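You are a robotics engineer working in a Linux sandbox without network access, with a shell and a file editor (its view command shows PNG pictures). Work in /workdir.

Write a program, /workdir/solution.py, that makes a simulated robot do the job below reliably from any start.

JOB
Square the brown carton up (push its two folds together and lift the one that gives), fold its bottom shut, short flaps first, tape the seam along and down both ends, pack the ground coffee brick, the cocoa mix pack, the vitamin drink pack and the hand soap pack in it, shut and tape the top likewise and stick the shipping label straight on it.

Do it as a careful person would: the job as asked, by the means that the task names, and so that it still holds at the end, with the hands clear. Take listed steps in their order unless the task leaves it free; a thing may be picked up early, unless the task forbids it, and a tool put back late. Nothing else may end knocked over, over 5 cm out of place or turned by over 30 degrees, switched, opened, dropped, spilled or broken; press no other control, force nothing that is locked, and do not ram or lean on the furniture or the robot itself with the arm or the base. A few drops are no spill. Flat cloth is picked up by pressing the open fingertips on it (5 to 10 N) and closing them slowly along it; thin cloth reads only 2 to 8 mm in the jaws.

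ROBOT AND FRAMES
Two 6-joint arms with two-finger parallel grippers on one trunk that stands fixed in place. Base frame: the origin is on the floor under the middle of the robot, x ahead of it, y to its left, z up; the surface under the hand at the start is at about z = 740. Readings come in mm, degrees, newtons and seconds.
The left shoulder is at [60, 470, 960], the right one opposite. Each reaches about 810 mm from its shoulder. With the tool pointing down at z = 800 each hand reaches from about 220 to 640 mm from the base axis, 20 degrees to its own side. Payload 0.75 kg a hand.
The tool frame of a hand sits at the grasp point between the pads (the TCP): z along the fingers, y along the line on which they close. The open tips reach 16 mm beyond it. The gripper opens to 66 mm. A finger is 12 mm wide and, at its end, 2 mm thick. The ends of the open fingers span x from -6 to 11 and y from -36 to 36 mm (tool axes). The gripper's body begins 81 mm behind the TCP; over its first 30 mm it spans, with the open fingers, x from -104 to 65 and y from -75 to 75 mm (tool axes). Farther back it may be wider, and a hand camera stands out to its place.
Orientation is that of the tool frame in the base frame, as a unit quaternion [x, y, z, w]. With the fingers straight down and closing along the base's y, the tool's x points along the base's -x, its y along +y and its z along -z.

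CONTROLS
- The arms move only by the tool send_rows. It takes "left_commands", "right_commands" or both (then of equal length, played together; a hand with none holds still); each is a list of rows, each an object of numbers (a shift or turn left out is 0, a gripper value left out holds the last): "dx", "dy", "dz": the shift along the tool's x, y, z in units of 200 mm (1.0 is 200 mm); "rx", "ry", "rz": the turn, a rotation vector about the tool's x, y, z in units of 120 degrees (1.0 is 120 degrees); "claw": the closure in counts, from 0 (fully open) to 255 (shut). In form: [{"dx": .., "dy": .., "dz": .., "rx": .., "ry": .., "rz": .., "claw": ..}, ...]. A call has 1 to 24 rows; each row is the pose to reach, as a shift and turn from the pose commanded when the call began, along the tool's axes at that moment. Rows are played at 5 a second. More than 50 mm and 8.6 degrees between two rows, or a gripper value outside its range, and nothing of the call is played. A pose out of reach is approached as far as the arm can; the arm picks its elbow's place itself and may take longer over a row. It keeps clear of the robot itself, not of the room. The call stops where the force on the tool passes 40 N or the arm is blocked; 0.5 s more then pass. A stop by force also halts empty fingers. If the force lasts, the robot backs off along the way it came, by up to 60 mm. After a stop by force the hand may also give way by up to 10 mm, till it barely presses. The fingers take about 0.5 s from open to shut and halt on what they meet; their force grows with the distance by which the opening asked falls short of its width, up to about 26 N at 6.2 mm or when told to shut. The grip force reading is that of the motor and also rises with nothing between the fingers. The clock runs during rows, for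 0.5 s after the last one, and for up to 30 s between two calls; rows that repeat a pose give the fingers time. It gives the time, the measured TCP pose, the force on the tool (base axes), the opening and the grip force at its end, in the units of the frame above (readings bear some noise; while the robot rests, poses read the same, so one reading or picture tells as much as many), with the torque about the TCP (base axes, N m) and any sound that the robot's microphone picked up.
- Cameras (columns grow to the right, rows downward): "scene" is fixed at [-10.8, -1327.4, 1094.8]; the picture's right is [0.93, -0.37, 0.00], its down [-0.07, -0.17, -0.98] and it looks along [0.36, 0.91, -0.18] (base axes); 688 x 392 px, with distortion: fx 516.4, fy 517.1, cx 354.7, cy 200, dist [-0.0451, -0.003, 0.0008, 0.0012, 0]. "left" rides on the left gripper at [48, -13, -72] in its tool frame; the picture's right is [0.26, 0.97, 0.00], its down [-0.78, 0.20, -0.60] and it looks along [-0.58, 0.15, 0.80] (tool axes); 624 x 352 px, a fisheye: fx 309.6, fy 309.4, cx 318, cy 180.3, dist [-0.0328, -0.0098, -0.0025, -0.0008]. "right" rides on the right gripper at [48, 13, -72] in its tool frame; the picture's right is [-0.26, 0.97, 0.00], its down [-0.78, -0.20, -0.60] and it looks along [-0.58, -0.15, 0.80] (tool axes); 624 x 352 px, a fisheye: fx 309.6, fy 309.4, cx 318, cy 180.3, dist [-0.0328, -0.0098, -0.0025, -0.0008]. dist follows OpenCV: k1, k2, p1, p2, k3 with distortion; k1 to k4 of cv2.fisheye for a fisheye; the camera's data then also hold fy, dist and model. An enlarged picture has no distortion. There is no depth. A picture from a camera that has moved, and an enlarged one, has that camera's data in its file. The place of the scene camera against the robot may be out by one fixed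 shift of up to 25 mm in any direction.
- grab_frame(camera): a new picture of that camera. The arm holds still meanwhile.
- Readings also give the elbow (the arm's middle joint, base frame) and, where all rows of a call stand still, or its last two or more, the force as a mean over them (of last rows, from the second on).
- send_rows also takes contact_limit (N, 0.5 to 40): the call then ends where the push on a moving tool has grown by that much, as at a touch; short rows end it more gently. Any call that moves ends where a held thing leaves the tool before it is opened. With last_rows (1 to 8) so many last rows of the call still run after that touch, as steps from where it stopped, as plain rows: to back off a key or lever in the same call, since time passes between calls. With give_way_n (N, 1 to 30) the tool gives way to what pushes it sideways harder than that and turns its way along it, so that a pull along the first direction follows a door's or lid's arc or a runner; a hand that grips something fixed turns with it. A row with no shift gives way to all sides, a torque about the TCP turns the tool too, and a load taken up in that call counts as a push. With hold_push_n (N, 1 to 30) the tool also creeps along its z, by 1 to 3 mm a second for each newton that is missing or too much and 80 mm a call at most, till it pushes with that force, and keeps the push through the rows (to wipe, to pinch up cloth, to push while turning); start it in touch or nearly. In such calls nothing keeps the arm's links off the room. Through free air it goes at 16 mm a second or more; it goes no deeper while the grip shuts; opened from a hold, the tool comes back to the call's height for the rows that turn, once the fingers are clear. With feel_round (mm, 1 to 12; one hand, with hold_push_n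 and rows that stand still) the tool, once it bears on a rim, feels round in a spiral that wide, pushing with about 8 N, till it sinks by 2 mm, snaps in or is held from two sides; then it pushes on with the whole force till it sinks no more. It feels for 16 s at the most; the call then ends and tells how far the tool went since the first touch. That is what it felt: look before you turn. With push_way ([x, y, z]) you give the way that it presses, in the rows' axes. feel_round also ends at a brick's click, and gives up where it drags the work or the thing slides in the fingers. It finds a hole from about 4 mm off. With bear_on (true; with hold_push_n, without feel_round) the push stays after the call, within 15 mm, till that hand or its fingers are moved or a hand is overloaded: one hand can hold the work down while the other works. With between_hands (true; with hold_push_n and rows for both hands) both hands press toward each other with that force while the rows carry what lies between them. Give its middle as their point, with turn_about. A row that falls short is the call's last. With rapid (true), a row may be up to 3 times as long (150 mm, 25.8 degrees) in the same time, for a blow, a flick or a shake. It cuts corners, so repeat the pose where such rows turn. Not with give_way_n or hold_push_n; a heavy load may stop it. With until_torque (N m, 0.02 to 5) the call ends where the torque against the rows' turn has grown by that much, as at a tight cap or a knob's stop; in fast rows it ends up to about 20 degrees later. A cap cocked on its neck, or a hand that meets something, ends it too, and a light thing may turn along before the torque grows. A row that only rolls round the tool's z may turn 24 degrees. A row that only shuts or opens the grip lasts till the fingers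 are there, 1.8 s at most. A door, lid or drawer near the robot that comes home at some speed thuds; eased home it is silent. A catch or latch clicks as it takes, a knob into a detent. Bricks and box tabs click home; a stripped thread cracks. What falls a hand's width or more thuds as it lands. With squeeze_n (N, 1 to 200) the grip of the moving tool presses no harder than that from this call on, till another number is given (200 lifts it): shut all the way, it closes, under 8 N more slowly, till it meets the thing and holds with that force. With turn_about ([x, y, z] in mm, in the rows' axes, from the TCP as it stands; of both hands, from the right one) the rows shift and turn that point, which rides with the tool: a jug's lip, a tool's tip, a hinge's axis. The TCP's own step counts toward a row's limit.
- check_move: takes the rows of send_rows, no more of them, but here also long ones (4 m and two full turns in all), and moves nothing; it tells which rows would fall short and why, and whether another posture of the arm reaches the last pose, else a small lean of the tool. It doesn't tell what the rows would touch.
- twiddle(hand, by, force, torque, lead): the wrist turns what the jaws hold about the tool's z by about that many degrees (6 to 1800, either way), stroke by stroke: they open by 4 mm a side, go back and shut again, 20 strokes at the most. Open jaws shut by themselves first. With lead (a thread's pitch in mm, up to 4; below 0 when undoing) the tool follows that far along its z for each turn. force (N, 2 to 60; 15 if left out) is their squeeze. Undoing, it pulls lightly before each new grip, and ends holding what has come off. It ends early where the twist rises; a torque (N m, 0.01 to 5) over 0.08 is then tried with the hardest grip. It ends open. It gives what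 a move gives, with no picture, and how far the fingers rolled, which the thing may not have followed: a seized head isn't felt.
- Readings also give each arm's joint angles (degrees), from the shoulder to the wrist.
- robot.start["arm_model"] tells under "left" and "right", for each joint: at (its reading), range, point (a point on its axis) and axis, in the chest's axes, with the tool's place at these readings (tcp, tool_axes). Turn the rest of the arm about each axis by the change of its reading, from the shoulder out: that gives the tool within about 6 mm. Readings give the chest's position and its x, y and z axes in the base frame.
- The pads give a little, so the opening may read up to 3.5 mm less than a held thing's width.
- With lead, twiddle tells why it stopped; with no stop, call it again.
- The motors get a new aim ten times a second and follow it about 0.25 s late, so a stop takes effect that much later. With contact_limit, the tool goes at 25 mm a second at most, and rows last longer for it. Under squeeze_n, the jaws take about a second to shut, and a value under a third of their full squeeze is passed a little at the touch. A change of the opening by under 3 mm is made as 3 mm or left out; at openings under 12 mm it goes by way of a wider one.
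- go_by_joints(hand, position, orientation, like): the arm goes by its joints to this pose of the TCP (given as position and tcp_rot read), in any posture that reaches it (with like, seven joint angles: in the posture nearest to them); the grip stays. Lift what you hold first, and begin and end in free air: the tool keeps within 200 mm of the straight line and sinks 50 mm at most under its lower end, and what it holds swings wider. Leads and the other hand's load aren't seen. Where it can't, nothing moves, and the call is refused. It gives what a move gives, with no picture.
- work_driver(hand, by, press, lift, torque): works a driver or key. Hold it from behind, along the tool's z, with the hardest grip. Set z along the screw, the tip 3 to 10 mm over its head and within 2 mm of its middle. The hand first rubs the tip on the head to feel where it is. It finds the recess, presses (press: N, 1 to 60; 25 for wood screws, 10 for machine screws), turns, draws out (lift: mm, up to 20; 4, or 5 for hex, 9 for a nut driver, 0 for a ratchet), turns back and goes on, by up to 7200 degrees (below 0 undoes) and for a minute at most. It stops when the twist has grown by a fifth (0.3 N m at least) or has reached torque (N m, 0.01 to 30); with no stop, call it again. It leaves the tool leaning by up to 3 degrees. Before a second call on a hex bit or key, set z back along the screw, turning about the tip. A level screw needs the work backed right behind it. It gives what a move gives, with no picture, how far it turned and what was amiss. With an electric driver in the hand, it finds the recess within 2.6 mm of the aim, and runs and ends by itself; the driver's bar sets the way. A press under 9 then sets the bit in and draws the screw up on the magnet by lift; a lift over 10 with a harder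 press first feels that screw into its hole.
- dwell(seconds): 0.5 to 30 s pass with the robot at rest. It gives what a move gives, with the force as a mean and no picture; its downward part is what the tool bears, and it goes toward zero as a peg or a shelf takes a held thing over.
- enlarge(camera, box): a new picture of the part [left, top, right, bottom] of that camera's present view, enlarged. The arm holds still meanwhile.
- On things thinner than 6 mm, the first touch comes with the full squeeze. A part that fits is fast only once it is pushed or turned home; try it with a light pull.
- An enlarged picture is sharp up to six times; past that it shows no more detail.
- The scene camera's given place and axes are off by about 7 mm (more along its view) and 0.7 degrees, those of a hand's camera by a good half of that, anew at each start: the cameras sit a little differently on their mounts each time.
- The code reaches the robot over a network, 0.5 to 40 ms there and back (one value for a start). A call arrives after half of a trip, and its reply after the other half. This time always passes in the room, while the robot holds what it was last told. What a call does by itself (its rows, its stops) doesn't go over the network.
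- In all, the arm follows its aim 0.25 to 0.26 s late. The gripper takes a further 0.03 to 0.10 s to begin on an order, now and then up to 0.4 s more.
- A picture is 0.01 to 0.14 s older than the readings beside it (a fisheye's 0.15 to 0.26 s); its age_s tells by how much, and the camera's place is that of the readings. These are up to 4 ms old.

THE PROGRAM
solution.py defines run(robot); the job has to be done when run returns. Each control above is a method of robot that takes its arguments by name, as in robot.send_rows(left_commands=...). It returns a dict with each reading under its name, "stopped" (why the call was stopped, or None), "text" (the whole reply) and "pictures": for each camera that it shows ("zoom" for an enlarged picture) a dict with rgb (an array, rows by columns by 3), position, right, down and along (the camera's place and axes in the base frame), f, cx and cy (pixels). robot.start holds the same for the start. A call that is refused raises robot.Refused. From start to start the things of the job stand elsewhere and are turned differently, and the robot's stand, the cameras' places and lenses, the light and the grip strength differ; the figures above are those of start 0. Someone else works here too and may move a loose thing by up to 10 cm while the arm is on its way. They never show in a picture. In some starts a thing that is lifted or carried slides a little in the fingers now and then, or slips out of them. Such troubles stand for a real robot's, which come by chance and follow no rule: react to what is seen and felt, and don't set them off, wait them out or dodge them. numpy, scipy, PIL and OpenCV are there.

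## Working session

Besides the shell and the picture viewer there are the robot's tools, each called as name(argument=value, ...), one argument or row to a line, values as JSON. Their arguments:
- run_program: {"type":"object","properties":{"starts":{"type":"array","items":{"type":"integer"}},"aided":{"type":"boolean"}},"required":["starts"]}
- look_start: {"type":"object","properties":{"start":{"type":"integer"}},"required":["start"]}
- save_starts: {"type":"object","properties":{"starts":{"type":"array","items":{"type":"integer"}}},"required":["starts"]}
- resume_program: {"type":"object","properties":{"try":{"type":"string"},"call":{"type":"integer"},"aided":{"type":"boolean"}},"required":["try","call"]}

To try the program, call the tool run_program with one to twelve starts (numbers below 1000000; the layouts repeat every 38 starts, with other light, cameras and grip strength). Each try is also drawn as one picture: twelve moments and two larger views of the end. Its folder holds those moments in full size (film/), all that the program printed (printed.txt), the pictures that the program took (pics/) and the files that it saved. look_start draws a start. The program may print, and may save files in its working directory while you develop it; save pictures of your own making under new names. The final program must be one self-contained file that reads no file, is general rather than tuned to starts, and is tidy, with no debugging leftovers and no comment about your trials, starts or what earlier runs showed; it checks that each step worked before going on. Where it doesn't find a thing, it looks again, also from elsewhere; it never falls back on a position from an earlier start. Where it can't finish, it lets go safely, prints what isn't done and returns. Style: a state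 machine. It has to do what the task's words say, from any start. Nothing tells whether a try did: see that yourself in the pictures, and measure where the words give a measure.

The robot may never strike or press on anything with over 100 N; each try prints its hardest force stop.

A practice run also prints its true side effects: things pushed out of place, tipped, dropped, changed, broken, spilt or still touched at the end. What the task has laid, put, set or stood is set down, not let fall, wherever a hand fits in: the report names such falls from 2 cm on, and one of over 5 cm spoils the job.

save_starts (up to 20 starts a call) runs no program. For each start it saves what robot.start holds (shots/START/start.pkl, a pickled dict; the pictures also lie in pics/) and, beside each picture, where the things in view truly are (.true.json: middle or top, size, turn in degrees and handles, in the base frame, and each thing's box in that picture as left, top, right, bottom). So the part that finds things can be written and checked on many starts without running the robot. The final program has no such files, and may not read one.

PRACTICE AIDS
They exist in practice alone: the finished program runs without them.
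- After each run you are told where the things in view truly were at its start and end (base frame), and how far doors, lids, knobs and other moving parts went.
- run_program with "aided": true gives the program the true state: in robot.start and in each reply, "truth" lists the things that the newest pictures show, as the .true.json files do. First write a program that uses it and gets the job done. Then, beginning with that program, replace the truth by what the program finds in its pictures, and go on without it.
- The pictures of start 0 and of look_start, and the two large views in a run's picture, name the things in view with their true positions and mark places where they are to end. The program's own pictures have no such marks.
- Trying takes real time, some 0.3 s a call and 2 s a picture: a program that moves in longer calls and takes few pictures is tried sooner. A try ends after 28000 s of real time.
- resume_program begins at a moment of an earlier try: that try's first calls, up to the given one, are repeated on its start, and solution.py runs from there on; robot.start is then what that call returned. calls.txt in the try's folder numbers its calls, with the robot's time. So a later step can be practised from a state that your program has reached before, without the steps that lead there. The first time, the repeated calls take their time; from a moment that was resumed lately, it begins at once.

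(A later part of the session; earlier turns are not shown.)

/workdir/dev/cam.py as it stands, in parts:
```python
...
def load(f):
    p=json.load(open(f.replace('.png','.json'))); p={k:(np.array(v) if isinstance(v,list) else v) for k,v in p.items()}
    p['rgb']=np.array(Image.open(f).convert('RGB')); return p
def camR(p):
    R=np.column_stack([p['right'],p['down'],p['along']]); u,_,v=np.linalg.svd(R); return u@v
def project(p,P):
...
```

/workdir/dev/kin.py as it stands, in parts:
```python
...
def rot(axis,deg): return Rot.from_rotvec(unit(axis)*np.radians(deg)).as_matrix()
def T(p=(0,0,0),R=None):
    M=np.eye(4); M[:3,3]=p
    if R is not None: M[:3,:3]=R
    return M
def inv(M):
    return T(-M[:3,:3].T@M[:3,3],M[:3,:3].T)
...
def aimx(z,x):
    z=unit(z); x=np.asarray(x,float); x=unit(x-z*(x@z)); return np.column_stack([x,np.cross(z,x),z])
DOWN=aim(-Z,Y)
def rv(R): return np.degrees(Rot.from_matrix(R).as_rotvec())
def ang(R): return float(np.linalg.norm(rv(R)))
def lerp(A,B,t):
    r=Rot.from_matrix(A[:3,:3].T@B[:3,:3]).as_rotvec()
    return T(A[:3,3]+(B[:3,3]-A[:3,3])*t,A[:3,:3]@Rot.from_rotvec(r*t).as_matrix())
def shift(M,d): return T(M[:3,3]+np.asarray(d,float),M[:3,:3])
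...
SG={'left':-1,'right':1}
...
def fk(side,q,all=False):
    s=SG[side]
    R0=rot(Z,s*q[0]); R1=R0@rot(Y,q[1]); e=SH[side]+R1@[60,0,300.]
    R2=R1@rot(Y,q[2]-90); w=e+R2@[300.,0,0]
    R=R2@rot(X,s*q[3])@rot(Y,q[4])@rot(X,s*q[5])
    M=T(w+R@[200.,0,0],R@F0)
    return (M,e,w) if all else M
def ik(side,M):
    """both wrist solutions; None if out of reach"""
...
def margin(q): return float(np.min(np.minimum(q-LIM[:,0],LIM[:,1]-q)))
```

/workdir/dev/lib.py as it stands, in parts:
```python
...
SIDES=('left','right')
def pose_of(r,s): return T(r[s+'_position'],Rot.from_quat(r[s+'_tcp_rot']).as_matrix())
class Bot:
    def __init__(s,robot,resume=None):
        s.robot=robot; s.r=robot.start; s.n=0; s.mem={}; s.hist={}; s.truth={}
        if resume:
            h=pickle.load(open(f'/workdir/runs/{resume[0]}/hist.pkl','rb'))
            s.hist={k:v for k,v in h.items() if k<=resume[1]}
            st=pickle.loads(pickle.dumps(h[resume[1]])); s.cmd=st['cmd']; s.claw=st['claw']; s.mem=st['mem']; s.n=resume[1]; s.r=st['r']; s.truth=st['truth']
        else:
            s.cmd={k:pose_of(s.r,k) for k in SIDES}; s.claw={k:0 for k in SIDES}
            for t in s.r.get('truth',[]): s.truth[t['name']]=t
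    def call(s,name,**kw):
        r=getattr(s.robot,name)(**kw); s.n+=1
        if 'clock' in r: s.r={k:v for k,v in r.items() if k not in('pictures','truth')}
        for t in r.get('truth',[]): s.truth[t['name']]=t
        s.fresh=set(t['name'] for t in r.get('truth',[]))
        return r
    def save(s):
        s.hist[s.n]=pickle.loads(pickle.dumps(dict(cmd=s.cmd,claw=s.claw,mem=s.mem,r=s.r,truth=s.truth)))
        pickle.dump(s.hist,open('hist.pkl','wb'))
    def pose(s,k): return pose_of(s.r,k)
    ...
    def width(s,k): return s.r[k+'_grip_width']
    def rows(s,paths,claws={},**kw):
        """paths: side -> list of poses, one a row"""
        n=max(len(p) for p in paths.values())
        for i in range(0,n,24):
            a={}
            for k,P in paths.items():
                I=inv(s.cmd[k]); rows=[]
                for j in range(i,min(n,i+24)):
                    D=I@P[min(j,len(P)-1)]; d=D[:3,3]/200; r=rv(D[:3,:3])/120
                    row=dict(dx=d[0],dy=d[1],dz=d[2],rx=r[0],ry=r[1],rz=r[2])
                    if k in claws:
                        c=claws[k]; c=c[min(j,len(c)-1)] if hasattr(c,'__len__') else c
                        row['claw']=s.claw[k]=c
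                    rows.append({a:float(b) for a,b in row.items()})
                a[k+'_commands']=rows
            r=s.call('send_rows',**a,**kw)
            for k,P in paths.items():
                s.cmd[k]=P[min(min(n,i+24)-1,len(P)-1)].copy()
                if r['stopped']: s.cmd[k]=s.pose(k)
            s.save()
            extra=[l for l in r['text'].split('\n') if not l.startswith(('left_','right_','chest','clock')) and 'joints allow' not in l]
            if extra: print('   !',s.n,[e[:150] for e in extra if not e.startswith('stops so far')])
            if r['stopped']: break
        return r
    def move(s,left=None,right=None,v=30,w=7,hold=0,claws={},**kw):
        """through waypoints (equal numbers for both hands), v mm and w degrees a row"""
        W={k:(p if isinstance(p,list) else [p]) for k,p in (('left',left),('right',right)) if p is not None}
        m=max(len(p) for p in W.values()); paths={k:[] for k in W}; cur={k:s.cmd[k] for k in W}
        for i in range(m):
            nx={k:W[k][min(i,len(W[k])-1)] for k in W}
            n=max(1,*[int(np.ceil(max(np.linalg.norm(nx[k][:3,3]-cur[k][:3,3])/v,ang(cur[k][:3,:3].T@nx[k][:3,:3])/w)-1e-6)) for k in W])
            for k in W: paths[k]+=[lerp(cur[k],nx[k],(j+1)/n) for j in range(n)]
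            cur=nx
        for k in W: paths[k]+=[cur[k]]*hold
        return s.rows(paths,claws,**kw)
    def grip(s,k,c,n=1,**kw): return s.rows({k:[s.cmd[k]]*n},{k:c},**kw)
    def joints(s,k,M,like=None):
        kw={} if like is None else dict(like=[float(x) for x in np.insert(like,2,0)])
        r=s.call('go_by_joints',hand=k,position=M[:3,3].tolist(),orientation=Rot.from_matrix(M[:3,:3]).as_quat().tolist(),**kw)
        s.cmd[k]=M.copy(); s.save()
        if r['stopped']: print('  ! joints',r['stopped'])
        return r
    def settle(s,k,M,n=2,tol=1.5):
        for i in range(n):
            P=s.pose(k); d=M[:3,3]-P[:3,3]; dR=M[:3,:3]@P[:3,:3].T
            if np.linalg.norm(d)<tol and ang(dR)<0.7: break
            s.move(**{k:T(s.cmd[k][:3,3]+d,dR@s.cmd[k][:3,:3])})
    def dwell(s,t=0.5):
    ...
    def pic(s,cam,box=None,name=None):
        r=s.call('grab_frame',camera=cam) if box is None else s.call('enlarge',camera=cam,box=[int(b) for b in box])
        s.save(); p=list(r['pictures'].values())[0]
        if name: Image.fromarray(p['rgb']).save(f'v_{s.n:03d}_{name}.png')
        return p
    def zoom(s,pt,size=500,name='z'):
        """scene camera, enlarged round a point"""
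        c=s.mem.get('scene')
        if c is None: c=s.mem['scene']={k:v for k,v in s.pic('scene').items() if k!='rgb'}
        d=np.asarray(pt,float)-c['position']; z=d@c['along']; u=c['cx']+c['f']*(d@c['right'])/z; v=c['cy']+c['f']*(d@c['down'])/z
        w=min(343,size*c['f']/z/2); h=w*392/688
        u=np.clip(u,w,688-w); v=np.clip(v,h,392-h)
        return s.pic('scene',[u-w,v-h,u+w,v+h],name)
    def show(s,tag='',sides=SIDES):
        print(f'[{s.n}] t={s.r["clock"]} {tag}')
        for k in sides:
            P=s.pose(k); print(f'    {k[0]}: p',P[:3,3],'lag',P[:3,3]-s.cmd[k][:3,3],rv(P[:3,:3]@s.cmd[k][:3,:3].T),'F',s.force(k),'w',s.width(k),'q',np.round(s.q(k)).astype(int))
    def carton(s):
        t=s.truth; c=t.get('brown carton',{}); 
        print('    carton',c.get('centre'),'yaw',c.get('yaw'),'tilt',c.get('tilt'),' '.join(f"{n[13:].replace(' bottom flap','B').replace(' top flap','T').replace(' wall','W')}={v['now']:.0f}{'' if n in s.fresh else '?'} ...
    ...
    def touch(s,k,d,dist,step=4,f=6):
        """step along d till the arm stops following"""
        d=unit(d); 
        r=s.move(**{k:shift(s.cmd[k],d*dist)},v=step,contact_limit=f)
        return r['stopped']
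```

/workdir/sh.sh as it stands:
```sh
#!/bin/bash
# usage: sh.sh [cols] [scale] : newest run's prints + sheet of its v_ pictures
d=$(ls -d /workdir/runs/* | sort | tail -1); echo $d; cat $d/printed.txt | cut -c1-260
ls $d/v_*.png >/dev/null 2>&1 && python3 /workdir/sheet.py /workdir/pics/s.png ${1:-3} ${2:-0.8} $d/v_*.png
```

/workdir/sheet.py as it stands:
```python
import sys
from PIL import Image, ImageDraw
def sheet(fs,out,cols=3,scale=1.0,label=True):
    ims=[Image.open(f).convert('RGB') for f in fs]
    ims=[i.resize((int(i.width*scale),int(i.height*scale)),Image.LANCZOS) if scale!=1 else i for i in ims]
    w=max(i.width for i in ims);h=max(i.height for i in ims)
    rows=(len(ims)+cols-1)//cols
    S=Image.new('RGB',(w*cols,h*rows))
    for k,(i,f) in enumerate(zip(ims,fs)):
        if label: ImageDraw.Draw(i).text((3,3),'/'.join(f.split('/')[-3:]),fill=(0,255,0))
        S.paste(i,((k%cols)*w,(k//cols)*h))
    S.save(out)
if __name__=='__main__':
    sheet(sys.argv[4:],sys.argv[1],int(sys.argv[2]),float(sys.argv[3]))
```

run_program(
  starts=[18],
  aided=true,
)

```text
start 18: the program ran to its end; ended at 19 s after 16 calls; force stops 0; side effects: wj carton back is still touched; wj carton left is still touched; picture: runs/006_start18/film.png
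truly, at the start (base frame, mm): brown carton middle [420.0, -135.0, 742.0], turned -90.0 degrees; ground coffee brick middle [335.0, 60.0, 760.0], turned 0.0 degrees; brown carton inside top [375.0, -135.0, 818.0], turned -90.0 degrees; cocoa mix pack middle [321.0, 220.0, 758.0], turned 137.0 degrees; vitamin drink pack middle [428.0, 107.0, 755.0], turned -84.0 degrees; hand soap pack middle [451.0, 198.0, 755.0], turned 174.0 degrees; shipping label middle [545.0, 100.0, 815.0], turned -90.0 degrees; brown carton front bottom flap middle [331.0, -135.0, 742.0], turned to 0.0 degrees (shut 90.0, open 0.0); brown carton left bottom flap middle [335.0, -100.0, 748.0], turned to 0.0 degrees (shut 90.0, open 0.0); label feeder middle [571.0, 100.0, 777.0], turned -90.0 degrees; brown carton left wall middle [420.0, -100.0, 748.0], turned to 2.0 degrees (shut 90.0, open 0.0); brown carton back bottom flap middle [331.0, -285.0, 751.0], turned to 0.0 degrees (shut 90.0, open 0.0); brown carton back wall middle [420.0, -285.0, 751.0], turned to 178.0 degrees (shut 90.0, open 0.0); brown carton right bottom flap middle [335.0, -320.0, 744.0], turned to -0.0 degrees (shut 90.0, open 0.0); brown carton left top flap middle [505.0, -100.0, 748.0], turned to 0.0 degrees (shut 90.0, open 0.0); brown carton front top flap middle [509.0, -135.0, 742.0], turned to 0.0 degrees (shut 90.0, open 0.0)
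truly, at the end (base frame, mm): ground coffee brick middle [335.0, 60.0, 760.0], turned 0.0 degrees; brown carton inside top [372.0, -114.0, 819.0], turned -88.0 degrees; cocoa mix pack middle [321.0, 220.0, 758.0], turned 137.0 degrees; vitamin drink pack middle [428.0, 107.0, 755.0], turned -84.0 degrees; hand soap pack middle [451.0, 198.0, 755.0], turned 174.0 degrees; shipping label middle [545.0, 100.0, 815.0], turned -90.0 degrees; brown carton left wall middle [415.0, -77.0, 748.0], turned to 2.0 degrees (shut 90.0, open 0.0); brown carton right wall middle [424.0, -297.0, 745.0], turned to 2.0 degrees (shut 90.0, open 0.0); brown carton left top flap middle [500.0, -74.0, 748.0], turned to 0.0 degrees (shut 90.0, open 0.0); brown carton left bottom flap middle [330.0, -80.0, 748.0], turned to 0.0 degrees (shut 90.0, open 0.0); brown carton right bottom flap middle [339.0, -300.0, 745.0], turned to -0.0 degrees (shut 90.0, open 0.0); brown carton back wall middle [423.0, -262.0, 751.0], turned to 178.0 degrees (shut 90.0, open 0.0); brown carton right top flap middle [509.0, -293.0, 745.0], turned to -0.0 degrees (shut 90.0, open 0.0); brown carton front bottom flap middle [328.0, -116.0, 742.0], turned to 0.0 degrees (shut 90.0, open 0.0); red tape gun middle [439.0, -526.0, 769.0], turned 10.0 degrees; brown carton back bottom flap middle [334.0, -265.0, 751.0], turned to 0.0 degrees (shut 90.0, open 0.0)
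truly, parts that move: brown carton front bottom flap turns from 90 (shut) to 0 (open) degrees: 0 at the start, 0 to 0 on the way, 0 at the end; brown carton left bottom flap turns from 90 (shut) to 0 (open) degrees: 0 at the start, 0 to 0 on the way, 0 at the end; brown carton left wall turns from 90 (shut) to 0 (open) degrees: 2 at the start, 2 to 2 on the way, 2 at the end; brown carton back bottom flap turns from 90 (shut) to 0 (open) degrees: 0 at the start, 0 to 0 on the way, 0 at the end; brown carton back wall turns from 90 (shut) to 0 (open) degrees: 178 at the start, 178 to 178 on the way, 178 at the end; brown carton right bottom flap turns from 90 (shut) to 0 (open) degrees: -0 at the start, -0 to -0 on the way, -0 at the end; brown carton left top flap turns from 90 (shut) to 0 (open) degrees: 0 at the start, 0 to 0 on the way, 0 at the end; brown carton front top flap turns from 90 (shut) to 0 (open) degrees: 0 at the start, 0 to 0 on the way, 0 at the end
5.9 q [  3  27 118  18  36  78]
[7] t=11.8 left in
    l: p [424.5 -16.9 768.3] lag [1.5 0.7 7. ] [-0.4 -0.6 -0.1] F [-5.4  5.7  1.6] w 65.9 q [ 49  55  61  17  49 130]
    r: p [ 424.6 -415.6  759.8] lag [-1.1  0.  -1.1] [-0.   0.3  0.1] F [ 0.4 -1.1 -0.9] w 65.9 q [  3  27 118  18  36  78]
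    carton [420.0, -135.0, 742.0] yaw -90.0 tilt 0 backB=0? backT=0? backW=178 frontB=0? frontT=0 leftB=0 leftT=0 leftW=2 rightB=-0 rightT=-0 rightW=2
[8] t=13.4 in 1
    l: p [424.6 -17.2 768.4] lag [1.6 0.4 7.1] [-0.4 -0.6 -0.1] F [-4.4  5.7  1.3] w 65.9 q [ 49  55  61  17  49 130]
    r: p [ 422.5 -405.2  759.9] lag [-3.2 -1.6 -1. ] [0.  0.6 0.2] F [ 0.2 -0.4 -0.1] w 65.9 q [  4  27 118  18  36  80]
    carton [419.0, -133.0, 742.0] yaw -89.0 tilt 0 backB=0? backT=0? backW=178 frontB=0? frontT=0 leftB=0 leftT=0 leftW=2 rightB=-0 rightT=-0 rightW=2
[9] t=14.7 in 2
    l: p [424.6 -17.8 768.3] lag [ 1.6 -0.2  7. ] [-0.5 -0.7 -0. ] F [-3.7  4.9  1.7] w 65.9 q [ 49  55  60  17  49 130]
    r: p [ 421.8 -399.3  760. ] lag [-3.9 -1.7 -0.9] [-0.2  0.8  0.1] F [-0.7 -0.4 -0. ] w 65.9 q [  5  27 118  18  36  81]
    carton [417.0, -128.0, 742.0] yaw -88.0 tilt 0 backB=0? backT=0? backW=178 frontB=0? frontT=0 leftB=0 leftT=0 leftW=2 rightB=-0 rightT=-0 rightW=2
[10] t=16.1 in 3
    l: p [424.6 -18.  768.4] lag [ 1.6 -0.4  7.1] [-0.5 -0.7 -0. ] F [-3.6  4.5  0.9] w 65.9 q [ 49  55  60  17  49 130]
    r: p [ 421.3 -393.7  759.9] lag [-4.4 -2.1 -1. ] [-0.2  0.8  0.2] F [-0.9 -0.6  0.3] w 65.9 q [  6  27 118  18  36  82]
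    carton [416.0, -122.0, 742.0] yaw -88.0 tilt 0 backB=0? backT=0? backW=178 frontB=0? frontT=0 leftB=0 leftT=0 leftW=2 rightB=-0 rightT=-0 rightW=2
[11] t=17.4 in 4
    l: p [424.7 -18.  768.4] lag [ 1.7 -0.4  7.1] [-0.4 -0.6 -0.2] F [-3.2  4.9  2.6] w 65.9 q [ 49  55  60  17  49 130]
    r: p [ 420.8 -389.2  760.2] lag [-4.9 -3.6 -0.7] [-0.2  0.8  0.1] F [-2.1 -3.1  0.3] w 65.9 q [  7  27 117  18  36  83]
    carton [416.0, -117.0, 742.0] yaw -88.0 tilt 0 backB=0? backT=0? backW=178 frontB=0? frontT=0 leftB=0 leftT=0 leftW=2 rightB=-0 rightT=-0 rightW=2
[12] t=18.8 in 5
    l: p [424.9 -17.9 768.5] lag [ 1.9 -0.3  7.2] [-0.4 -0.6 -0.2] F [-2.8  5.6  3.9] w 65.9 q [ 49  55  60  17  49 130]
    r: p [ 421.6 -384.9  760.7] lag [-4.1 -5.3 -0.2] [-0.3  0.6  0.3] F [-2.3 -4.9  0.5] w 65.9 q [  8  27 117  18  36  84]
    carton [417.0, -113.0, 742.0] yaw -88.0 tilt 0 backB=0? backT=0? backW=178 frontB=0 frontT=0 leftB=0 leftT=0 leftW=2 rightB=-0 rightT=-0 rightW=2
```

```bash
cd /workdir && ./sh.sh | head -12
```

```text
/workdir/runs/006_start18
   ! 3 ["stopped in row 8 (left hand): the force on the tool changed by as much as was asked; the commanded pose now lies on the row's line, as far along as th"]
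[3] t=7.5 touch
    l: p [423.2   2.3 760.3] lag [0. 0. 0.] [0. 0. 0.] F [ 2.6 -2.4  3.4] w 65.9 q [ 48  53  66  18  46 127]
   ! 4 ["stopped in row 9 (right hand): the force on the tool changed by as much as was asked; the commanded pose now lies on the row's line, as far along as t"]
[4] t=9.8 touch
    r: p [ 425.7 -415.6  759.9] lag [0. 0. 0.] [0. 0. 0.] F [0.9 0.9 2.4] w 65.5 q [  3  27 118  18  36  78]
[5] t=10.5 up
    l: p [422.9   2.4 760.3] lag [-0.1  0.  -1. ] [0. 0. 0.] F [ 0.8 -0.2  1.2] w 65.9 q [ 48  53  66  18  46 127]
    r: p [ 424.8 -415.6  759.8] lag [-0.9  0.  -1.1] [-0.   0.3  0.1] F [ 0.3  0.1 -1.4] w 65.9 q [  3  27 118  18  36  78]
[7] t=11.8 left in
    l: p [424.5 -16.9 768.3] lag [1.5 0.7 7. ] [-0.4 -0.6 -0.1] F [-5.4  5.7  1.6] w 65.9 q [ 49  55  61  17  49 130]
```

View /workdir/pics/s.png

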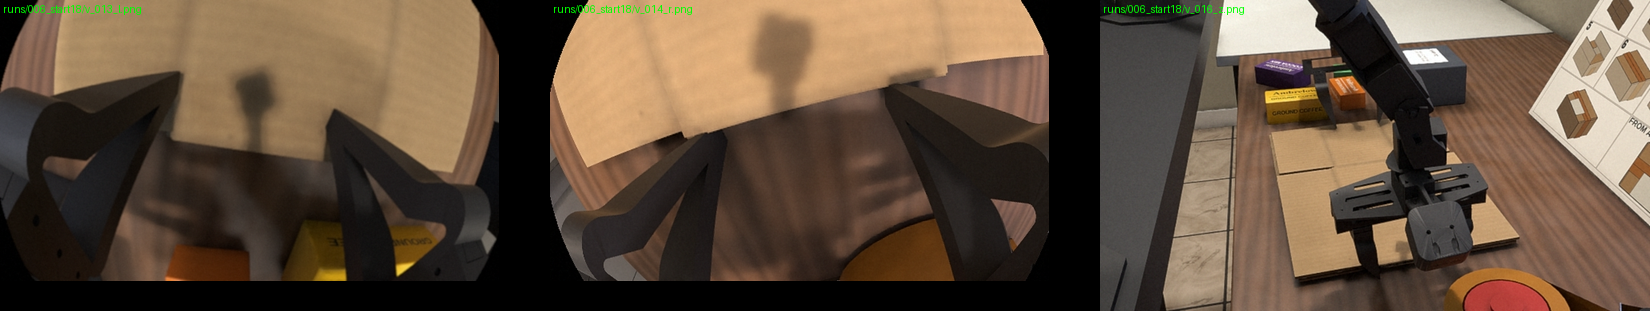

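```bash
cd /workdir && cat > dev/exp.py <<'E'
from lib import *
def run(robot):
    b=Bot(robot); rng=np.random.default_rng(1); log=[]
    r=b.call('grab_frame',camera='right'); print(r['truth'][0])
    for i in range(36):
        tg={}
        for k in SIDES:
            while True:
                s=SG[k]
                if i%3==0:
                    p=[rng.uniform(280,480),-s*rng.uniform(120,450),rng.uniform(900,1050)]
                    M=T(p,Rot.from_rotvec(np.radians(rng.normal(0,1,3)*[20,20,35])).as_matrix()@DOWN)
                else:
                    M=b.cmd[k]; M=T(M[:3,3]+rng.normal(0,12,3),Rot.from_rotvec(np.radians(rng.normal(0,3,3))).as_matrix()@M[:3,:3])
                q=ik(k,M)
                if q and margin(q[0])>8 and q[0][4]>20 and abs(q[0][3])<80 and M[2,3]>880: break
            tg[k]=M
        b.move(**tg)
        log.append(({k:b.cmd[k].copy() for k in SIDES},b.r))
    pickle.dump(log,open('log.pkl','wb'))
E
cd dev && cat > fitcam.py <<'E'
from cam import *
from kin import *
from scipy.optimize import least_squares
import itertools,pickle
np.set_printoptions(precision=1,suppress=True,linewidth=160)
def corners(t):
    c=np.array(list(itertools.product((-.5,.5),repeat=3)))*t['size']; return c@rot(Z,t['yaw']).T+t['centre']
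for st in range(20):
  for cam in ('left','right','scene'):
    p=load(f'../shots/{st}/pics/000_{cam}.png'); th=[t for t in json.load(open(f'../shots/{st}/pics/000_{cam}.true.json'))['things'] if 'box' in t and 'size' in t and 'centre' in t and 'carton' not in t['name']]
    h,w=p['rgb'].shape[:2]; R0=camR(p)
    def res(x):
        R=Rot.from_rotvec(np.radians(x[3:])).as_matrix()@R0; q=dict(p,position=p['position']+x[:3],right=R[:,0],down=R[:,1],along=R[:,2]); o=[]
        for t in th:
            uv=project(q,corners(t)); bb=np.r_[uv.min(0),uv.max(0)]; b=np.array(t['box']); ok=(b>0)&(b<np.array([w,h,w,h])-1); o+=list((bb-b)[ok])
        return np.r_[o,x[:3]/20]
    if len(res(np.zeros(6)))<14: continue
    s=least_squares(res,np.zeros(6),loss='soft_l1'); print(st,cam,len(s.fun),s.x,'rms',round(np.sqrt(np.mean(s.fun**2)),2))
E
python3 fitcam.py | sort -k2,2 -s | head -60
```

```text
0 left 24 [-17.1   0.7 -24.2   5.2  -6.9  -1.7] rms 5.35
1 left 24 [-44.6 -13.1 -30.2   2.9  -9.3  -1.8] rms 9.82
2 left 26 [ -2.3 -10.3 -10.8   1.1  -4.2   3.6] rms 5.13
3 left 23 [-4.2  2.6 -3.2  0.1  1.5 -0.4] rms 1.81
4 left 24 [-12.4   9.3 -17.5  -1.4  -2.9  -3.2] rms 3.87
5 left 23 [ -3.9 -12.3   0.7   1.9  -2.4   1.1] rms 1.09
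6 left 23 [ -7.   -5.8 -14.8  -1.3  -1.2  -4.2] rms 2.22
7 left 23 [  0.1  -8.8 -11.9   0.2  -3.2   0.5] rms 0.87
8 left 21 [-10.3  -4.1 -12.    1.5  -0.9   0.9] rms 4.54
9 left 24 [-16.9 -23.2 -18.5   4.1  -4.5   1.2] rms 5.14
10 left 27 [-13.3 -15.2   4.   -0.4   0.1   0.2] rms 1.42
11 left 26 [ 4.2 -0.3  8.8 -2.1  3.2  2.6] rms 1.21
12 left 26 [-2.9  0.8 -4.1 -1.7 -0.4  0.1] rms 7.6
13 left 23 [ -1.9 -10.8  -7.5   2.3  -0.4   1. ] rms 1.01
14 left 22 [ 16.1   5.7 -14.4   0.2  -1.8  -2.1] rms 11.14
15 left 27 [-3.5 -7.9 -0.8 -0.6 -1.7  3.5] rms 8.24
16 left 26 [-15.1  -0.5 -16.3   1.6  -3.3  -1.9] rms 5.2
17 left 26 [ 6.2 -6.8 -3.8  3.1  2.1  3.7] rms 2.08
18 left 23 [-35.  -11.9 -22.8   4.9  -8.5  -3. ] rms 12.73
19 left 20 [-20.3  -4.8 -12.8  -5.1  -1.2   5.7] rms 8.63
0 right 23 [178.4 -58.8 138.1  -1.   26.8  -3.9] rms 14.18
1 right 24 [-59.4  -6.5  69.2  -5.5  -2.7  -1.6] rms 16.78
2 right 24 [ -0.2 -13.5  88.4  -6.1  -0.2   2.5] rms 15.2
3 right 20 [-223.2   77.2 -148.2   -8.6  -43.   -10.7] rms 23.47
4 right 22 [ -5.2 -47.6  71.8  -5.   -4.2   9.2] rms 22.01
5 right 16 [-125.7   95.5  -23.3  -16.8  -18.5   -2.5] rms 12.57
6 right 16 [-30.1  31.7 -75.8  -1.8 -10.6  -0.6] rms 13.36
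7 right 20 [-121.6  140.   -27.7   -5.2   -8.7  -21.6] rms 13.5
8 right 16 [-41.1 -29.3  -9.7  10.    9.6 -20.9] rms 18.1
9 right 17 [-94.4  32.3 -82.8  -2.4 -17.4  -5.5] rms 9.46
10 right 21 [-57.3  24.4 -63.6  -2.3 -10.8   0.4] rms 10.04
11 right 20 [  22.  -536.5  231.3   13.7   14.7    2.7] rms 23.41
12 right 19 [-47.3   9.6 -72.2   1.5 -10.6  -1.7] rms 14.46
13 right 16 [-84.3  63.  -89.9   4.4 -13.5  -9.1] rms 15.17
14 right 18 [-28.2  42.6 -83.1   2.3 -10.4  -3.3] rms 8.17
15 right 14 [-47.5  34.2 -80.    4.   -7.   -7.5] rms 7.62
16 right 18 [-76.   35.5 -83.9   2.2 -13.3  -2.4] rms 22.34
17 right 22 [-93.5  42.6 -20.3  -3.3  -9.8  -0.5] rms 11.47
18 right 24 [-179.8  155.5  -48.9  -13.1  -25.5  -18.6] rms 16.52
19 right 19 [-54.   -1.7 120.6  -1.5   8.  -15.9] rms 20.25
0 scene 27 [ 2.5 -2.5 -5.1 -0.1  0.4  0.1] rms 0.9
1 scene 27 [-12.5  11.9  -3.5  -0.8   0.    0.8] rms 1.28
2 scene 27 [-2.9  4.8 -9.6 -0.  -0.   0.2] rms 1.06
3 scene 23 [-6.6 -5.1 -0.1 -0.2 -0.9 -0.6] rms 1.19
4 scene 27 [ 5.  -8.3  1.5  0.2  1.2 -0.6] rms 0.92
5 scene 23 [-8.4  4.5 -7.4  0.6 -0.9 -0.5] rms 0.48
6 scene 23 [ -2.2   1.4 -15.6  -0.5  -0.1  -0.3] rms 0.44
7 scene 23 [ 0.2  1.3 -4.1 -0.1 -0.6  0.4] rms 1.06
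8 scene 23 [ 5.2  4.4 -4.9 -1.3  0.6  0.5] rms 0.43
9 scene 27 [ -5.4 -16.7 -11.   -0.4  -0.6  -0.8] rms 0.71
10 scene 27 [21.5 -1.4 -0.7  0.8  0.5 -0.1] rms 2.79
11 scene 27 [ 4.8 11.2 -2.9  0.2  0.3 -1.2] rms 0.91
12 scene 27 [-10.   -0.8 -11.4   0.7  -0.    0.2] rms 0.94
13 scene 23 [ 3.5 -6.6 -6.1  0.5 -0.5  0. ] rms 0.59
14 scene 27 [  4.    2.9 -17.4  -0.2   0.4   0.1] rms 0.38
15 scene 27 [-6.6 -8.2 -4.9 -0.  -0.2  0.8] rms 0.55
16 scene 27 [ 0.6  7.6 -8.1 -0.   0.9 -0.6] rms 0.6
17 scene 27 [ 9.4 15.8  0.1 -0.7  0.5  0.1] rms 0.92
18 scene 27 [-3.9  3.4 -5.7 -0.1  0.1 -0.4] rms 0.61
19 scene 23 [-13.3 -10.5  -3.5   0.6  -0.2  -0. ] rms 4.22
```

run_program(
  starts=[18,5],
  aided=true,
)

```text
start 18: the program ran to its end; ended at 49 s after 37 calls; force stops 0; side effects: none; picture: runs/007_start18/film.png
truly, at the start (base frame, mm): brown carton middle [420.0, -135.0, 742.0], turned -90.0 degrees; ground coffee brick middle [335.0, 60.0, 760.0], turned 0.0 degrees; brown carton inside top [375.0, -135.0, 818.0], turned -90.0 degrees; cocoa mix pack middle [321.0, 220.0, 758.0], turned 137.0 degrees; vitamin drink pack middle [428.0, 107.0, 755.0], turned -84.0 degrees; hand soap pack middle [451.0, 198.0, 755.0], turned 174.0 degrees; shipping label middle [545.0, 100.0, 815.0], turned -90.0 degrees; brown carton front bottom flap middle [331.0, -135.0, 742.0], turned to 0.0 degrees (shut 90.0, open 0.0); brown carton left bottom flap middle [335.0, -100.0, 748.0], turned to 0.0 degrees (shut 90.0, open 0.0); label feeder middle [571.0, 100.0, 777.0], turned -90.0 degrees; brown carton left wall middle [420.0, -100.0, 748.0], turned to 2.0 degrees (shut 90.0, open 0.0); brown carton back bottom flap middle [331.0, -285.0, 751.0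], turned to 0.0 degrees (shut 90.0, open 0.0); brown carton back wall middle [420.0, -285.0, 751.0], turned to 178.0 degrees (shut 90.0, open 0.0); brown carton right bottom flap middle [335.0, -320.0, 744.0], turned to -0.0 degrees (shut 90.0, open 0.0); brown carton left top flap middle [505.0, -100.0, 748.0], turned to 0.0 degrees (shut 90.0, open 0.0); brown carton front top flap middle [509.0, -135.0, 742.0], turned to 0.0 degrees (shut 90.0, open 0.0)
truly, at the end (base frame, mm): brown carton middle [420.0, -135.0, 742.0], turned -90.0 degrees; ground coffee brick middle [335.0, 60.0, 760.0], turned 0.0 degrees; brown carton inside top [375.0, -135.0, 818.0], turned -90.0 degrees; cocoa mix pack middle [321.0, 220.0, 758.0], turned 137.0 degrees; vitamin drink pack middle [428.0, 107.0, 755.0], turned -84.0 degrees; hand soap pack middle [451.0, 198.0, 755.0], turned 174.0 degrees; shipping label middle [545.0, 100.0, 815.0], turned -90.0 degrees; brown carton left wall middle [420.0, -100.0, 748.0], turned to 2.0 degrees (shut 90.0, open 0.0); brown carton front bottom flap middle [331.0, -135.0, 742.0], turned to 0.0 degrees (shut 90.0, open 0.0); brown carton left bottom flap middle [335.0, -100.0, 748.0], turned to 0.0 degrees (shut 90.0, open 0.0); brown carton back wall middle [420.0, -285.0, 751.0], turned to 178.0 degrees (shut 90.0, open 0.0); brown carton back bottom flap middle [331.0, -285.0, 751.0], turned to 0.0 degrees (shut 90.0, open 0.0); brown carton left top flap middle [505.0, -100.0, 748.0], turned to 0.0 degrees (shut 90.0, open 0.0); brown carton front top flap middle [509.0, -135.0, 742.0], turned to 0.0 degrees (shut 90.0, open 0.0); brown carton right wall middle [420.0, -320.0, 744.0], turned to 2.0 degrees (shut 90.0, open 0.0);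 brown carton back top flap middle [509.0, -285.0, 751.0], turned to 0.0 degrees (shut 90.0, open 0.0)
truly, parts that move: brown carton front bottom flap turns from 90 (shut) to 0 (open) degrees: 0 at the start, 0 to 0 on the way, 0 at the end; brown carton left bottom flap turns from 90 (shut) to 0 (open) degrees: 0 at the start, 0 to 0 on the way, 0 at the end; brown carton left wall turns from 90 (shut) to 0 (open) degrees: 2 at the start, 2 to 2 on the way, 2 at the end; brown carton back bottom flap turns from 90 (shut) to 0 (open) degrees: 0 at the start, 0 to 0 on the way, 0 at the end; brown carton back wall turns from 90 (shut) to 0 (open) degrees: 178 at the start, 178 to 178 on the way, 178 at the end; brown carton right bottom flap turns from 90 (shut) to 0 (open) degrees: -0 at the start, -0 to -0 on the way, -0 at the end; brown carton left top flap turns from 90 (shut) to 0 (open) degrees: 0 at the start, 0 to 0 on the way, 0 at the end; brown carton front top flap turns from 90 (shut) to 0 (open) degrees: 0 at the start, 0 to 0 on the way, 0 at the end
{'name': 'brown carton', 'centre': [420.0, -135.0, 742.0], 'size': [220.0, 101.0, 4.0], 'yaw': -90.0, 'tilt': 0, 'foot_top_z': [740.0, 743.0]}

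start 5: the program ran to its end; ended at 50 s after 37 calls; force stops 0; side effects: none; picture: runs/007_start5/film.png
truly, at the start (base frame, mm): brown carton middle [414.0, -76.0, 742.0], turned -67.0 degrees; ground coffee brick middle [351.0, 153.0, 760.0], turned 85.0 degrees; brown carton inside top [373.0, -93.0, 818.0], turned -67.0 degrees; cocoa mix pack middle [387.0, 307.0, 758.0], turned 129.0 degrees; vitamin drink pack middle [478.0, 152.0, 755.0], turned 86.0 degrees; hand soap pack middle [585.0, 290.0, 755.0], turned -43.0 degrees; shipping label middle [643.0, 143.0, 815.0], turned -72.0 degrees; brown carton left bottom flap middle [322.0, -76.0, 748.0], turned to 0.0 degrees (shut 90.0, open 0.0); brown carton front bottom flap middle [332.0, -110.0, 742.0], turned to 0.0 degrees (shut 90.0, open 0.0); brown carton left wall middle [400.0, -44.0, 748.0], turned to 2.0 degrees (shut 90.0, open 0.0); brown carton back bottom flap middle [390.0, -249.0, 751.0], turned to 0.0 degrees (shut 90.0, open 0.0); brown carton back wall middle [472.0, -214.0, 751.0], turned to 178.0 degrees (shut 90.0, open 0.0); brown carton right bottom flap middle [407.0, -279.0, 744.0], turned to -0.0 degrees (shut 90.0, open 0.0); brown carton left top flap middle [478.0, -11.0, 748.0], turned to 0.0 degrees (shut 90.0, open 0.0); brown carton right wall middle [485.0, -247.0, 744.0], turned to 2.0 degrees (shut 90.0, open 0.0); brown carton front top flap middle [496.0, -42.0, 742.0], turned to 0.0 degrees (shut 90.0, open 0.0)
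truly, at the end (base frame, mm): brown carton middle [414.0, -76.0, 742.0], turned -67.0 degrees; ground coffee brick middle [351.0, 153.0, 760.0], turned 85.0 degrees; brown carton inside top [373.0, -93.0, 818.0], turned -67.0 degrees; cocoa mix pack middle [387.0, 307.0, 758.0], turned 129.0 degrees; vitamin drink pack middle [478.0, 152.0, 755.0], turned 86.0 degrees; hand soap pack middle [585.0, 290.0, 755.0], turned -43.0 degrees; shipping label middle [643.0, 143.0, 815.0], turned -72.0 degrees; brown carton back bottom flap middle [390.0, -249.0, 751.0], turned to 0.0 degrees (shut 90.0, open 0.0); brown carton back wall middle [472.0, -214.0, 751.0], turned to 178.0 degrees (shut 90.0, open 0.0); brown carton right bottom flap middle [407.0, -279.0, 744.0], turned to -0.0 degrees (shut 90.0, open 0.0); brown carton front bottom flap middle [332.0, -110.0, 742.0], turned to 0.0 degrees (shut 90.0, open 0.0); brown carton right wall middle [485.0, -247.0, 744.0], turned to 2.0 degrees (shut 90.0, open 0.0); brown carton left bottom flap middle [322.0, -76.0, 748.0], turned to 0.0 degrees (shut 90.0, open 0.0); brown carton left wall middle [400.0, -44.0, 748.0], turned to 2.0 degrees (shut 90.0, open 0.0); brown carton back top flap middle [554.0, -180.0, 751.0], turned to 0.0 degrees (shut 90.0, open 0.0); brown carton right top flap middle [564.0, -214.0, 744.0], turned to -0.0 degrees (shut 90.0, open 0.0)
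truly, parts that move: brown carton left bottom flap turns from 90 (shut) to 0 (open) degrees: 0 at the start, 0 to 0 on the way, 0 at the end; brown carton front bottom flap turns from 90 (shut) to 0 (open) degrees: 0 at the start, 0 to 0 on the way, 0 at the end; brown carton left wall turns from 90 (shut) to 0 (open) degrees: 2 at the start, 2 to 2 on the way, 2 at the end; brown carton back bottom flap turns from 90 (shut) to 0 (open) degrees: 0 at the start, 0 to 0 on the way, 0 at the end; brown carton back wall turns from 90 (shut) to 0 (open) degrees: 178 at the start, 178 to 178 on the way, 178 at the end; brown carton right bottom flap turns from 90 (shut) to 0 (open) degrees: -0 at the start, -0 to -0 on the way, -0 at the end; brown carton left top flap turns from 90 (shut) to 0 (open) degrees: 0 at the start, 0 to 0 on the way, 0 at the end; brown carton right wall turns from 90 (shut) to 0 (open) degrees: 2 at the start, 2 to 2 on the way, 2 at the end
{'name': 'brown carton', 'centre': [414.0, -76.0, 742.0], 'size': [220.0, 101.0, 4.0], 'yaw': -67.0, 'tilt': 0, 'foot_top_z': [740.0, 743.0]}
```

```bash
cd /workdir/dev && python3 - <<'E'
from lib import *
import matplotlib
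E
python3 - <<'E'
from lib import *
np.set_printoptions(precision=2)
import cv2
img=np.full((4*200,6*260,3),255,np.uint8)
for a,run in enumerate(('007_start18','007_start5')):
    log=pickle.load(open(f'../runs/{run}/log.pkl','rb'))
    for c,k in enumerate(SIDES):
        Q=np.array([ik(k,cm[k])[0] for cm,r in log]); M=np.array([ik(k,pose_of(r,k))[0] for cm,r in log]); J=np.array([np.delete(r[k+'_joint angles'],2) for cm,r in log])
        print(run,k,'ik-vs-joint',np.abs(M-J).max(0))
        e=J-Q; d=Q[1:]-J[:-1]; e=e[1:]
        print('  up',np.array([np.median(e[d[:,j]>2.5,j]) for j in range(6)]),'down',np.array([np.median(e[d[:,j]<-2.5,j]) for j in range(6)]))
        for j in range(6):
            ox,oy=j*260+130,(a*2+c)*200+100
            cv2.line(img,(ox-120,oy),(ox+120,oy),(200,200,200)); cv2.line(img,(ox,oy-90),(ox,oy+90),(200,200,200))
            for s in (-1,1): cv2.line(img,(ox-120,oy+s*50),(ox+120,oy+s*50),(230,230,230))
            for x,y in zip(d[:,j],e[:,j]): cv2.circle(img,(int(ox+np.clip(x,-10,10)*12),int(oy-y*50)),2,(0,0,255),-1)
Image.fromarray(img).save('../pics/s.png')
E
```

```text
007_start18 left ik-vs-joint [0.1  0.2  0.19 0.17 0.13 0.21]
  up [-0.22 -0.74 -0.61 -0.47 -0.24 -0.02] down [0.25 0.94 0.68 0.07 0.36 0.2 ]
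007_start18 right ik-vs-joint [0.1  0.21 0.2  0.23 0.16 0.29]
  up [-0.33 -0.72 -0.61  0.1  -0.46 -0.56] down [0.04 1.13 0.73 0.81 0.4  0.05]
007_start5 left ik-vs-joint [0.09 0.18 0.15 0.15 0.17 0.23]
  up [-0.22 -0.6  -0.35 -0.14 -0.25 -0.41] down [ 0.18  1.05  0.63  0.47  0.45 -0.03]
007_start5 right ik-vs-joint [0.09 0.2  0.19 0.27 0.12 0.29]
  up [-0.33 -0.58 -0.56  0.18 -0.33 -0.9 ] down [-0.12  1.26  0.66  1.02  0.33  0.02]Traceback (most recent call last):
  File "<stdin>", line 2, in <module>
ModuleNotFoundError: No module named 'matplotlib'
```

View /workdir/pics/s.png

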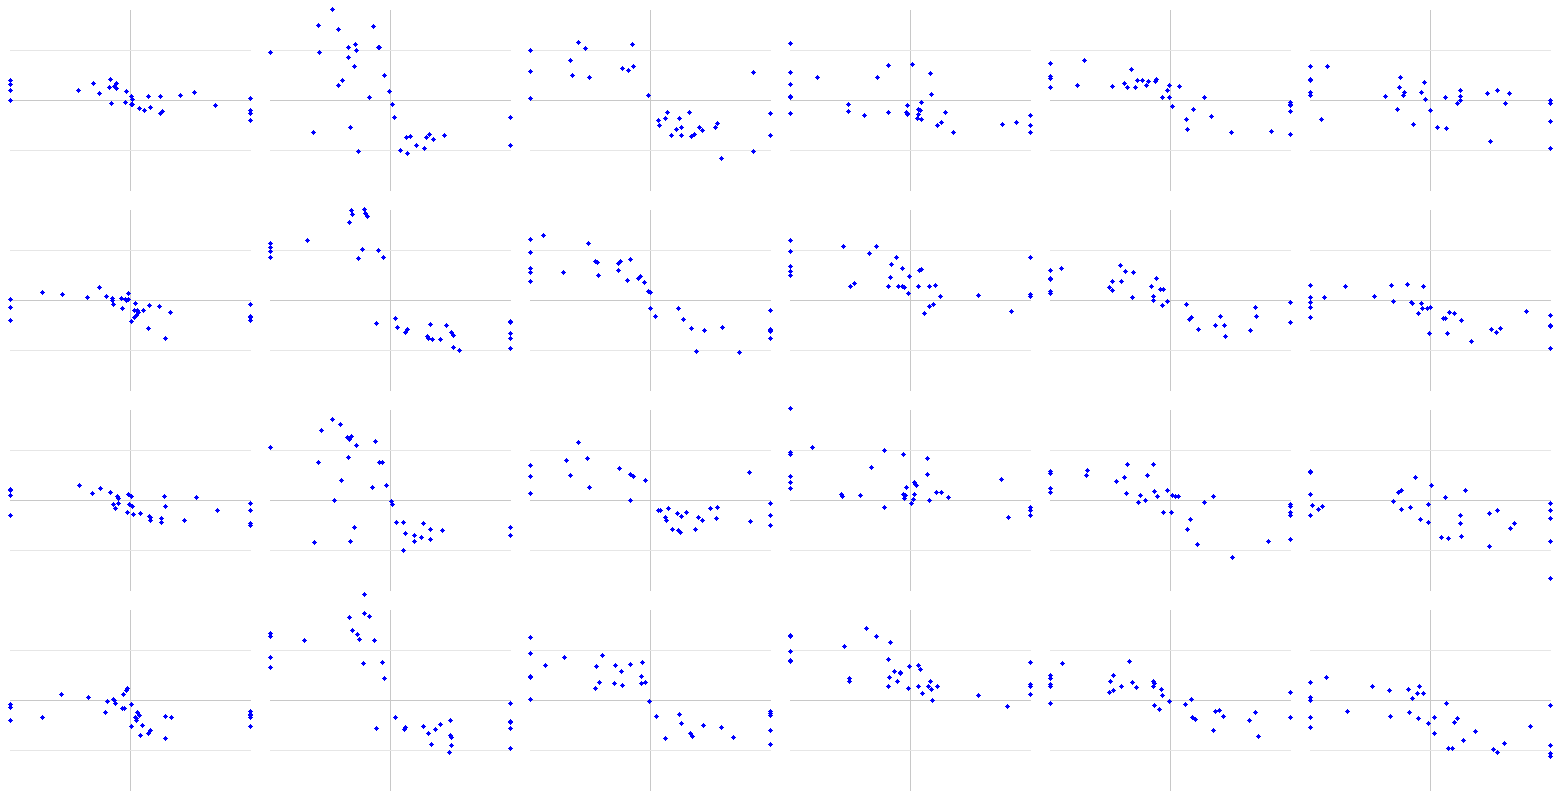

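```bash
cd /workdir
python3 - <<'E'
s=open('/workdir/dev/lib.py').read()
a=s.index("    def rows(s"); b=s.index("    def move(s")
s=s[:a]+'''    def comp(s,k,M):
        sol=ik(k,M)
        if not sol: print('   ! unreachable',k,M[:3,3]); return M
        q=min(sol,key=lambda q:np.abs(q-s.qd[k]).sum())
        if margin(q)<0: print('   ! limit',k,q)
        s.sg[k]=np.clip(s.sg[k]+(q-s.qd[k])/0.12,-1,1); s.qd[k]=q
        return fk(k,q+s.sg[k]*BAND+BIAS)
    def rows(s,paths,claws={},**kw):
        """paths: side -> list of poses, one a row"""
        n=max(len(p) for p in paths.values())
        for i in range(0,n,24):
            a={}; C={}
            for k,P in paths.items():
                I=inv(s.cmd[k]); rows=[]; C[k]=[s.cmd[k]]
                for j in range(i,min(n,i+24)):
                    M=s.comp(k,P[min(j,len(P)-1)]); last=C[k][-1]
                    f=max(np.linalg.norm(M[:3,3]-last[:3,3])/(145 if kw.get('rapid') else 49),ang(last[:3,:3].T@M[:3,:3])/(25 if kw.get('rapid') else 8.5))
                    if f>1: M=lerp(last,M,1/f)
                    C[k].append(M)
                    D=I@M; d=D[:3,3]/200; r=rv(D[:3,:3])/120
                    row=dict(dx=d[0],dy=d[1],dz=d[2],rx=r[0],ry=r[1],rz=r[2])
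                    if k in claws:
                        c=claws[k]; c=c[min(j,len(c)-1)] if hasattr(c,'__len__') else c
                        row['claw']=s.claw[k]=c
                    rows.append({a:float(b) for a,b in row.items()})
                a[k+'_commands']=rows
            r=s.call('send_rows',**a,**kw)
            for k,P in paths.items():
                s.cmd[k]=C[k][-1]; s.des[k]=P[min(min(n,i+24)-1,len(P)-1)].copy()
                if r['stopped']:
                    m=s.pose(k); s.des[k]=m; s.qd[k]=s.q(k); s.cmd[k]=m
                    if "row's line" in r['stopped']:
                        c=[lerp(A,B,t) for A,B in zip(C[k],C[k][1:]) for t in np.linspace(0,1,11)]
                        s.cmd[k]=min(c,key=lambda A:np.linalg.norm(A[:3,3]-m[:3,3])+ang(A[:3,:3].T@m[:3,:3]))
            s.save()
            extra=[l for l in r['text'].split('\\n') if not l.startswith(('left_','right_','chest','clock')) and 'joints allow' not in l]
            if extra: print('   !',s.n,[e[:s.verb] for e in extra if not e.startswith('stops so far')])
            if r['stopped']: break
        return r
'''+s[b:]
s=s.replace("class Bot:","BAND=np.array([.2,.88,.62,.33,.35,.25]); BIAS=np.array([0,-.2,0,0,0,0])\nclass Bot:\n    verb=110")
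s=s.replace("cur={k:s.cmd[k] for k in W}","cur={k:s.des[k] for k in W}")
s=s.replace("s.rows({k:[s.cmd[k]]*n}","s.rows({k:[s.des[k]]*n}")
s=s.replace("shift(s.cmd[k],d*dist)","shift(s.des[k],d*dist)")
s=s.replace("s.cmd=st['cmd'];","s.cmd=st['cmd']; s.des=st['des']; s.qd=st['qd']; s.sg=st['sg'];")
s=s.replace("dict(cmd=s.cmd,","dict(cmd=s.cmd,des=s.des,qd=s.qd,sg=s.sg,")
s=s.replace("            for t in s.r.get('truth',[]): s.truth[t['name']]=t\n","""            for t in s.r.get('truth',[]): s.truth[t['name']]=t
            s.des=dict(s.cmd); s.qd={k:s.q(k) for k in SIDES}; s.sg={k:np.zeros(6) for k in SIDES}
            s.mem['scene']={k:v for k,v in s.r['pictures']['scene'].items() if k!='rgb'}
            for k in SIDES: s.joints(k,shift(s.cmd[k],[0,0,10]))
        s.fresh=set(s.truth)
""")
s=s.replace("s.cmd[k]=M.copy(); s.save()","s.cmd[k]=M.copy(); s.des[k]=M.copy(); s.qd[k]=s.q(k); s.save()")
s=s.replace("s.move(**{k:T(s.cmd[k][:3,3]+d,dR@s.cmd[k][:3,:3])})","s.move(**{k:T(s.des[k][:3,3]+d,dR@s.des[k][:3,:3])})")
s=s.replace("'lag',P[:3,3]-s.cmd[k][:3,3],rv(P[:3,:3]@s.cmd[k][:3,:3].T)","'lag',P[:3,3]-s.des[k][:3,3],rv(P[:3,:3]@s.des[k][:3,:3].T)")
s=s.replace("w=7,hold","w=6.5,hold")
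open('/workdir/dev/lib.py','w').write(s)
E
cat > solution.py <<'E'
import sys
sys.path.insert(0,'/workdir/dev')
def run(robot):
    import exp, contextlib
    with open('out.txt','w') as f, contextlib.redirect_stdout(f):
        exp.run(robot)
E
sed -i 's#cat $d/printed.txt#cat $d/out.txt $d/printed.txt#' sh.sh
cat > dev/exp.py <<'E'
from lib import *
def run(robot):
    b=Bot(robot); b.verb=400
    RL=aimx([0,-0.34,-0.94],-Y); RR=aimx([0,0.17,-0.98],Y)
    b.move(left=T([420,0,900],RL),right=T([420,-420,900],RR)); b.show()
    b.move(left=T([420,0,775],RL),right=T([420,-420,775],RR)); b.show()
    for k in SIDES:
        b.touch(k,-Z,40); b.show('touch',[k])
    L=shift(b.pose('left'),[0,0,0]); R=shift(b.pose('right'),[0,0,0])
    b.move(left=shift(L,[0,-10,0]),v=5); b.pic('scene'); b.show('left in'); b.carton()
    for i in range(2,6):
        b.move(right=shift(R,[0,6*i+6,0]),v=5,hold=2); b.show(f'in {i}'); b.carton()
    R=b.des['right']
    for a in (5,10,20,30,45,60):
        r=np.radians(a); b.move(right=shift(R,[0,150*(1-np.cos(r)),150*np.sin(r)]),v=6,hold=2); b.show(f'arc {a}'); b.carton()
    b.pic('left',name='l'); b.pic('right',name='r'); b.zoom([420,-210,800],700)
E
```

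```text
(no output)
```

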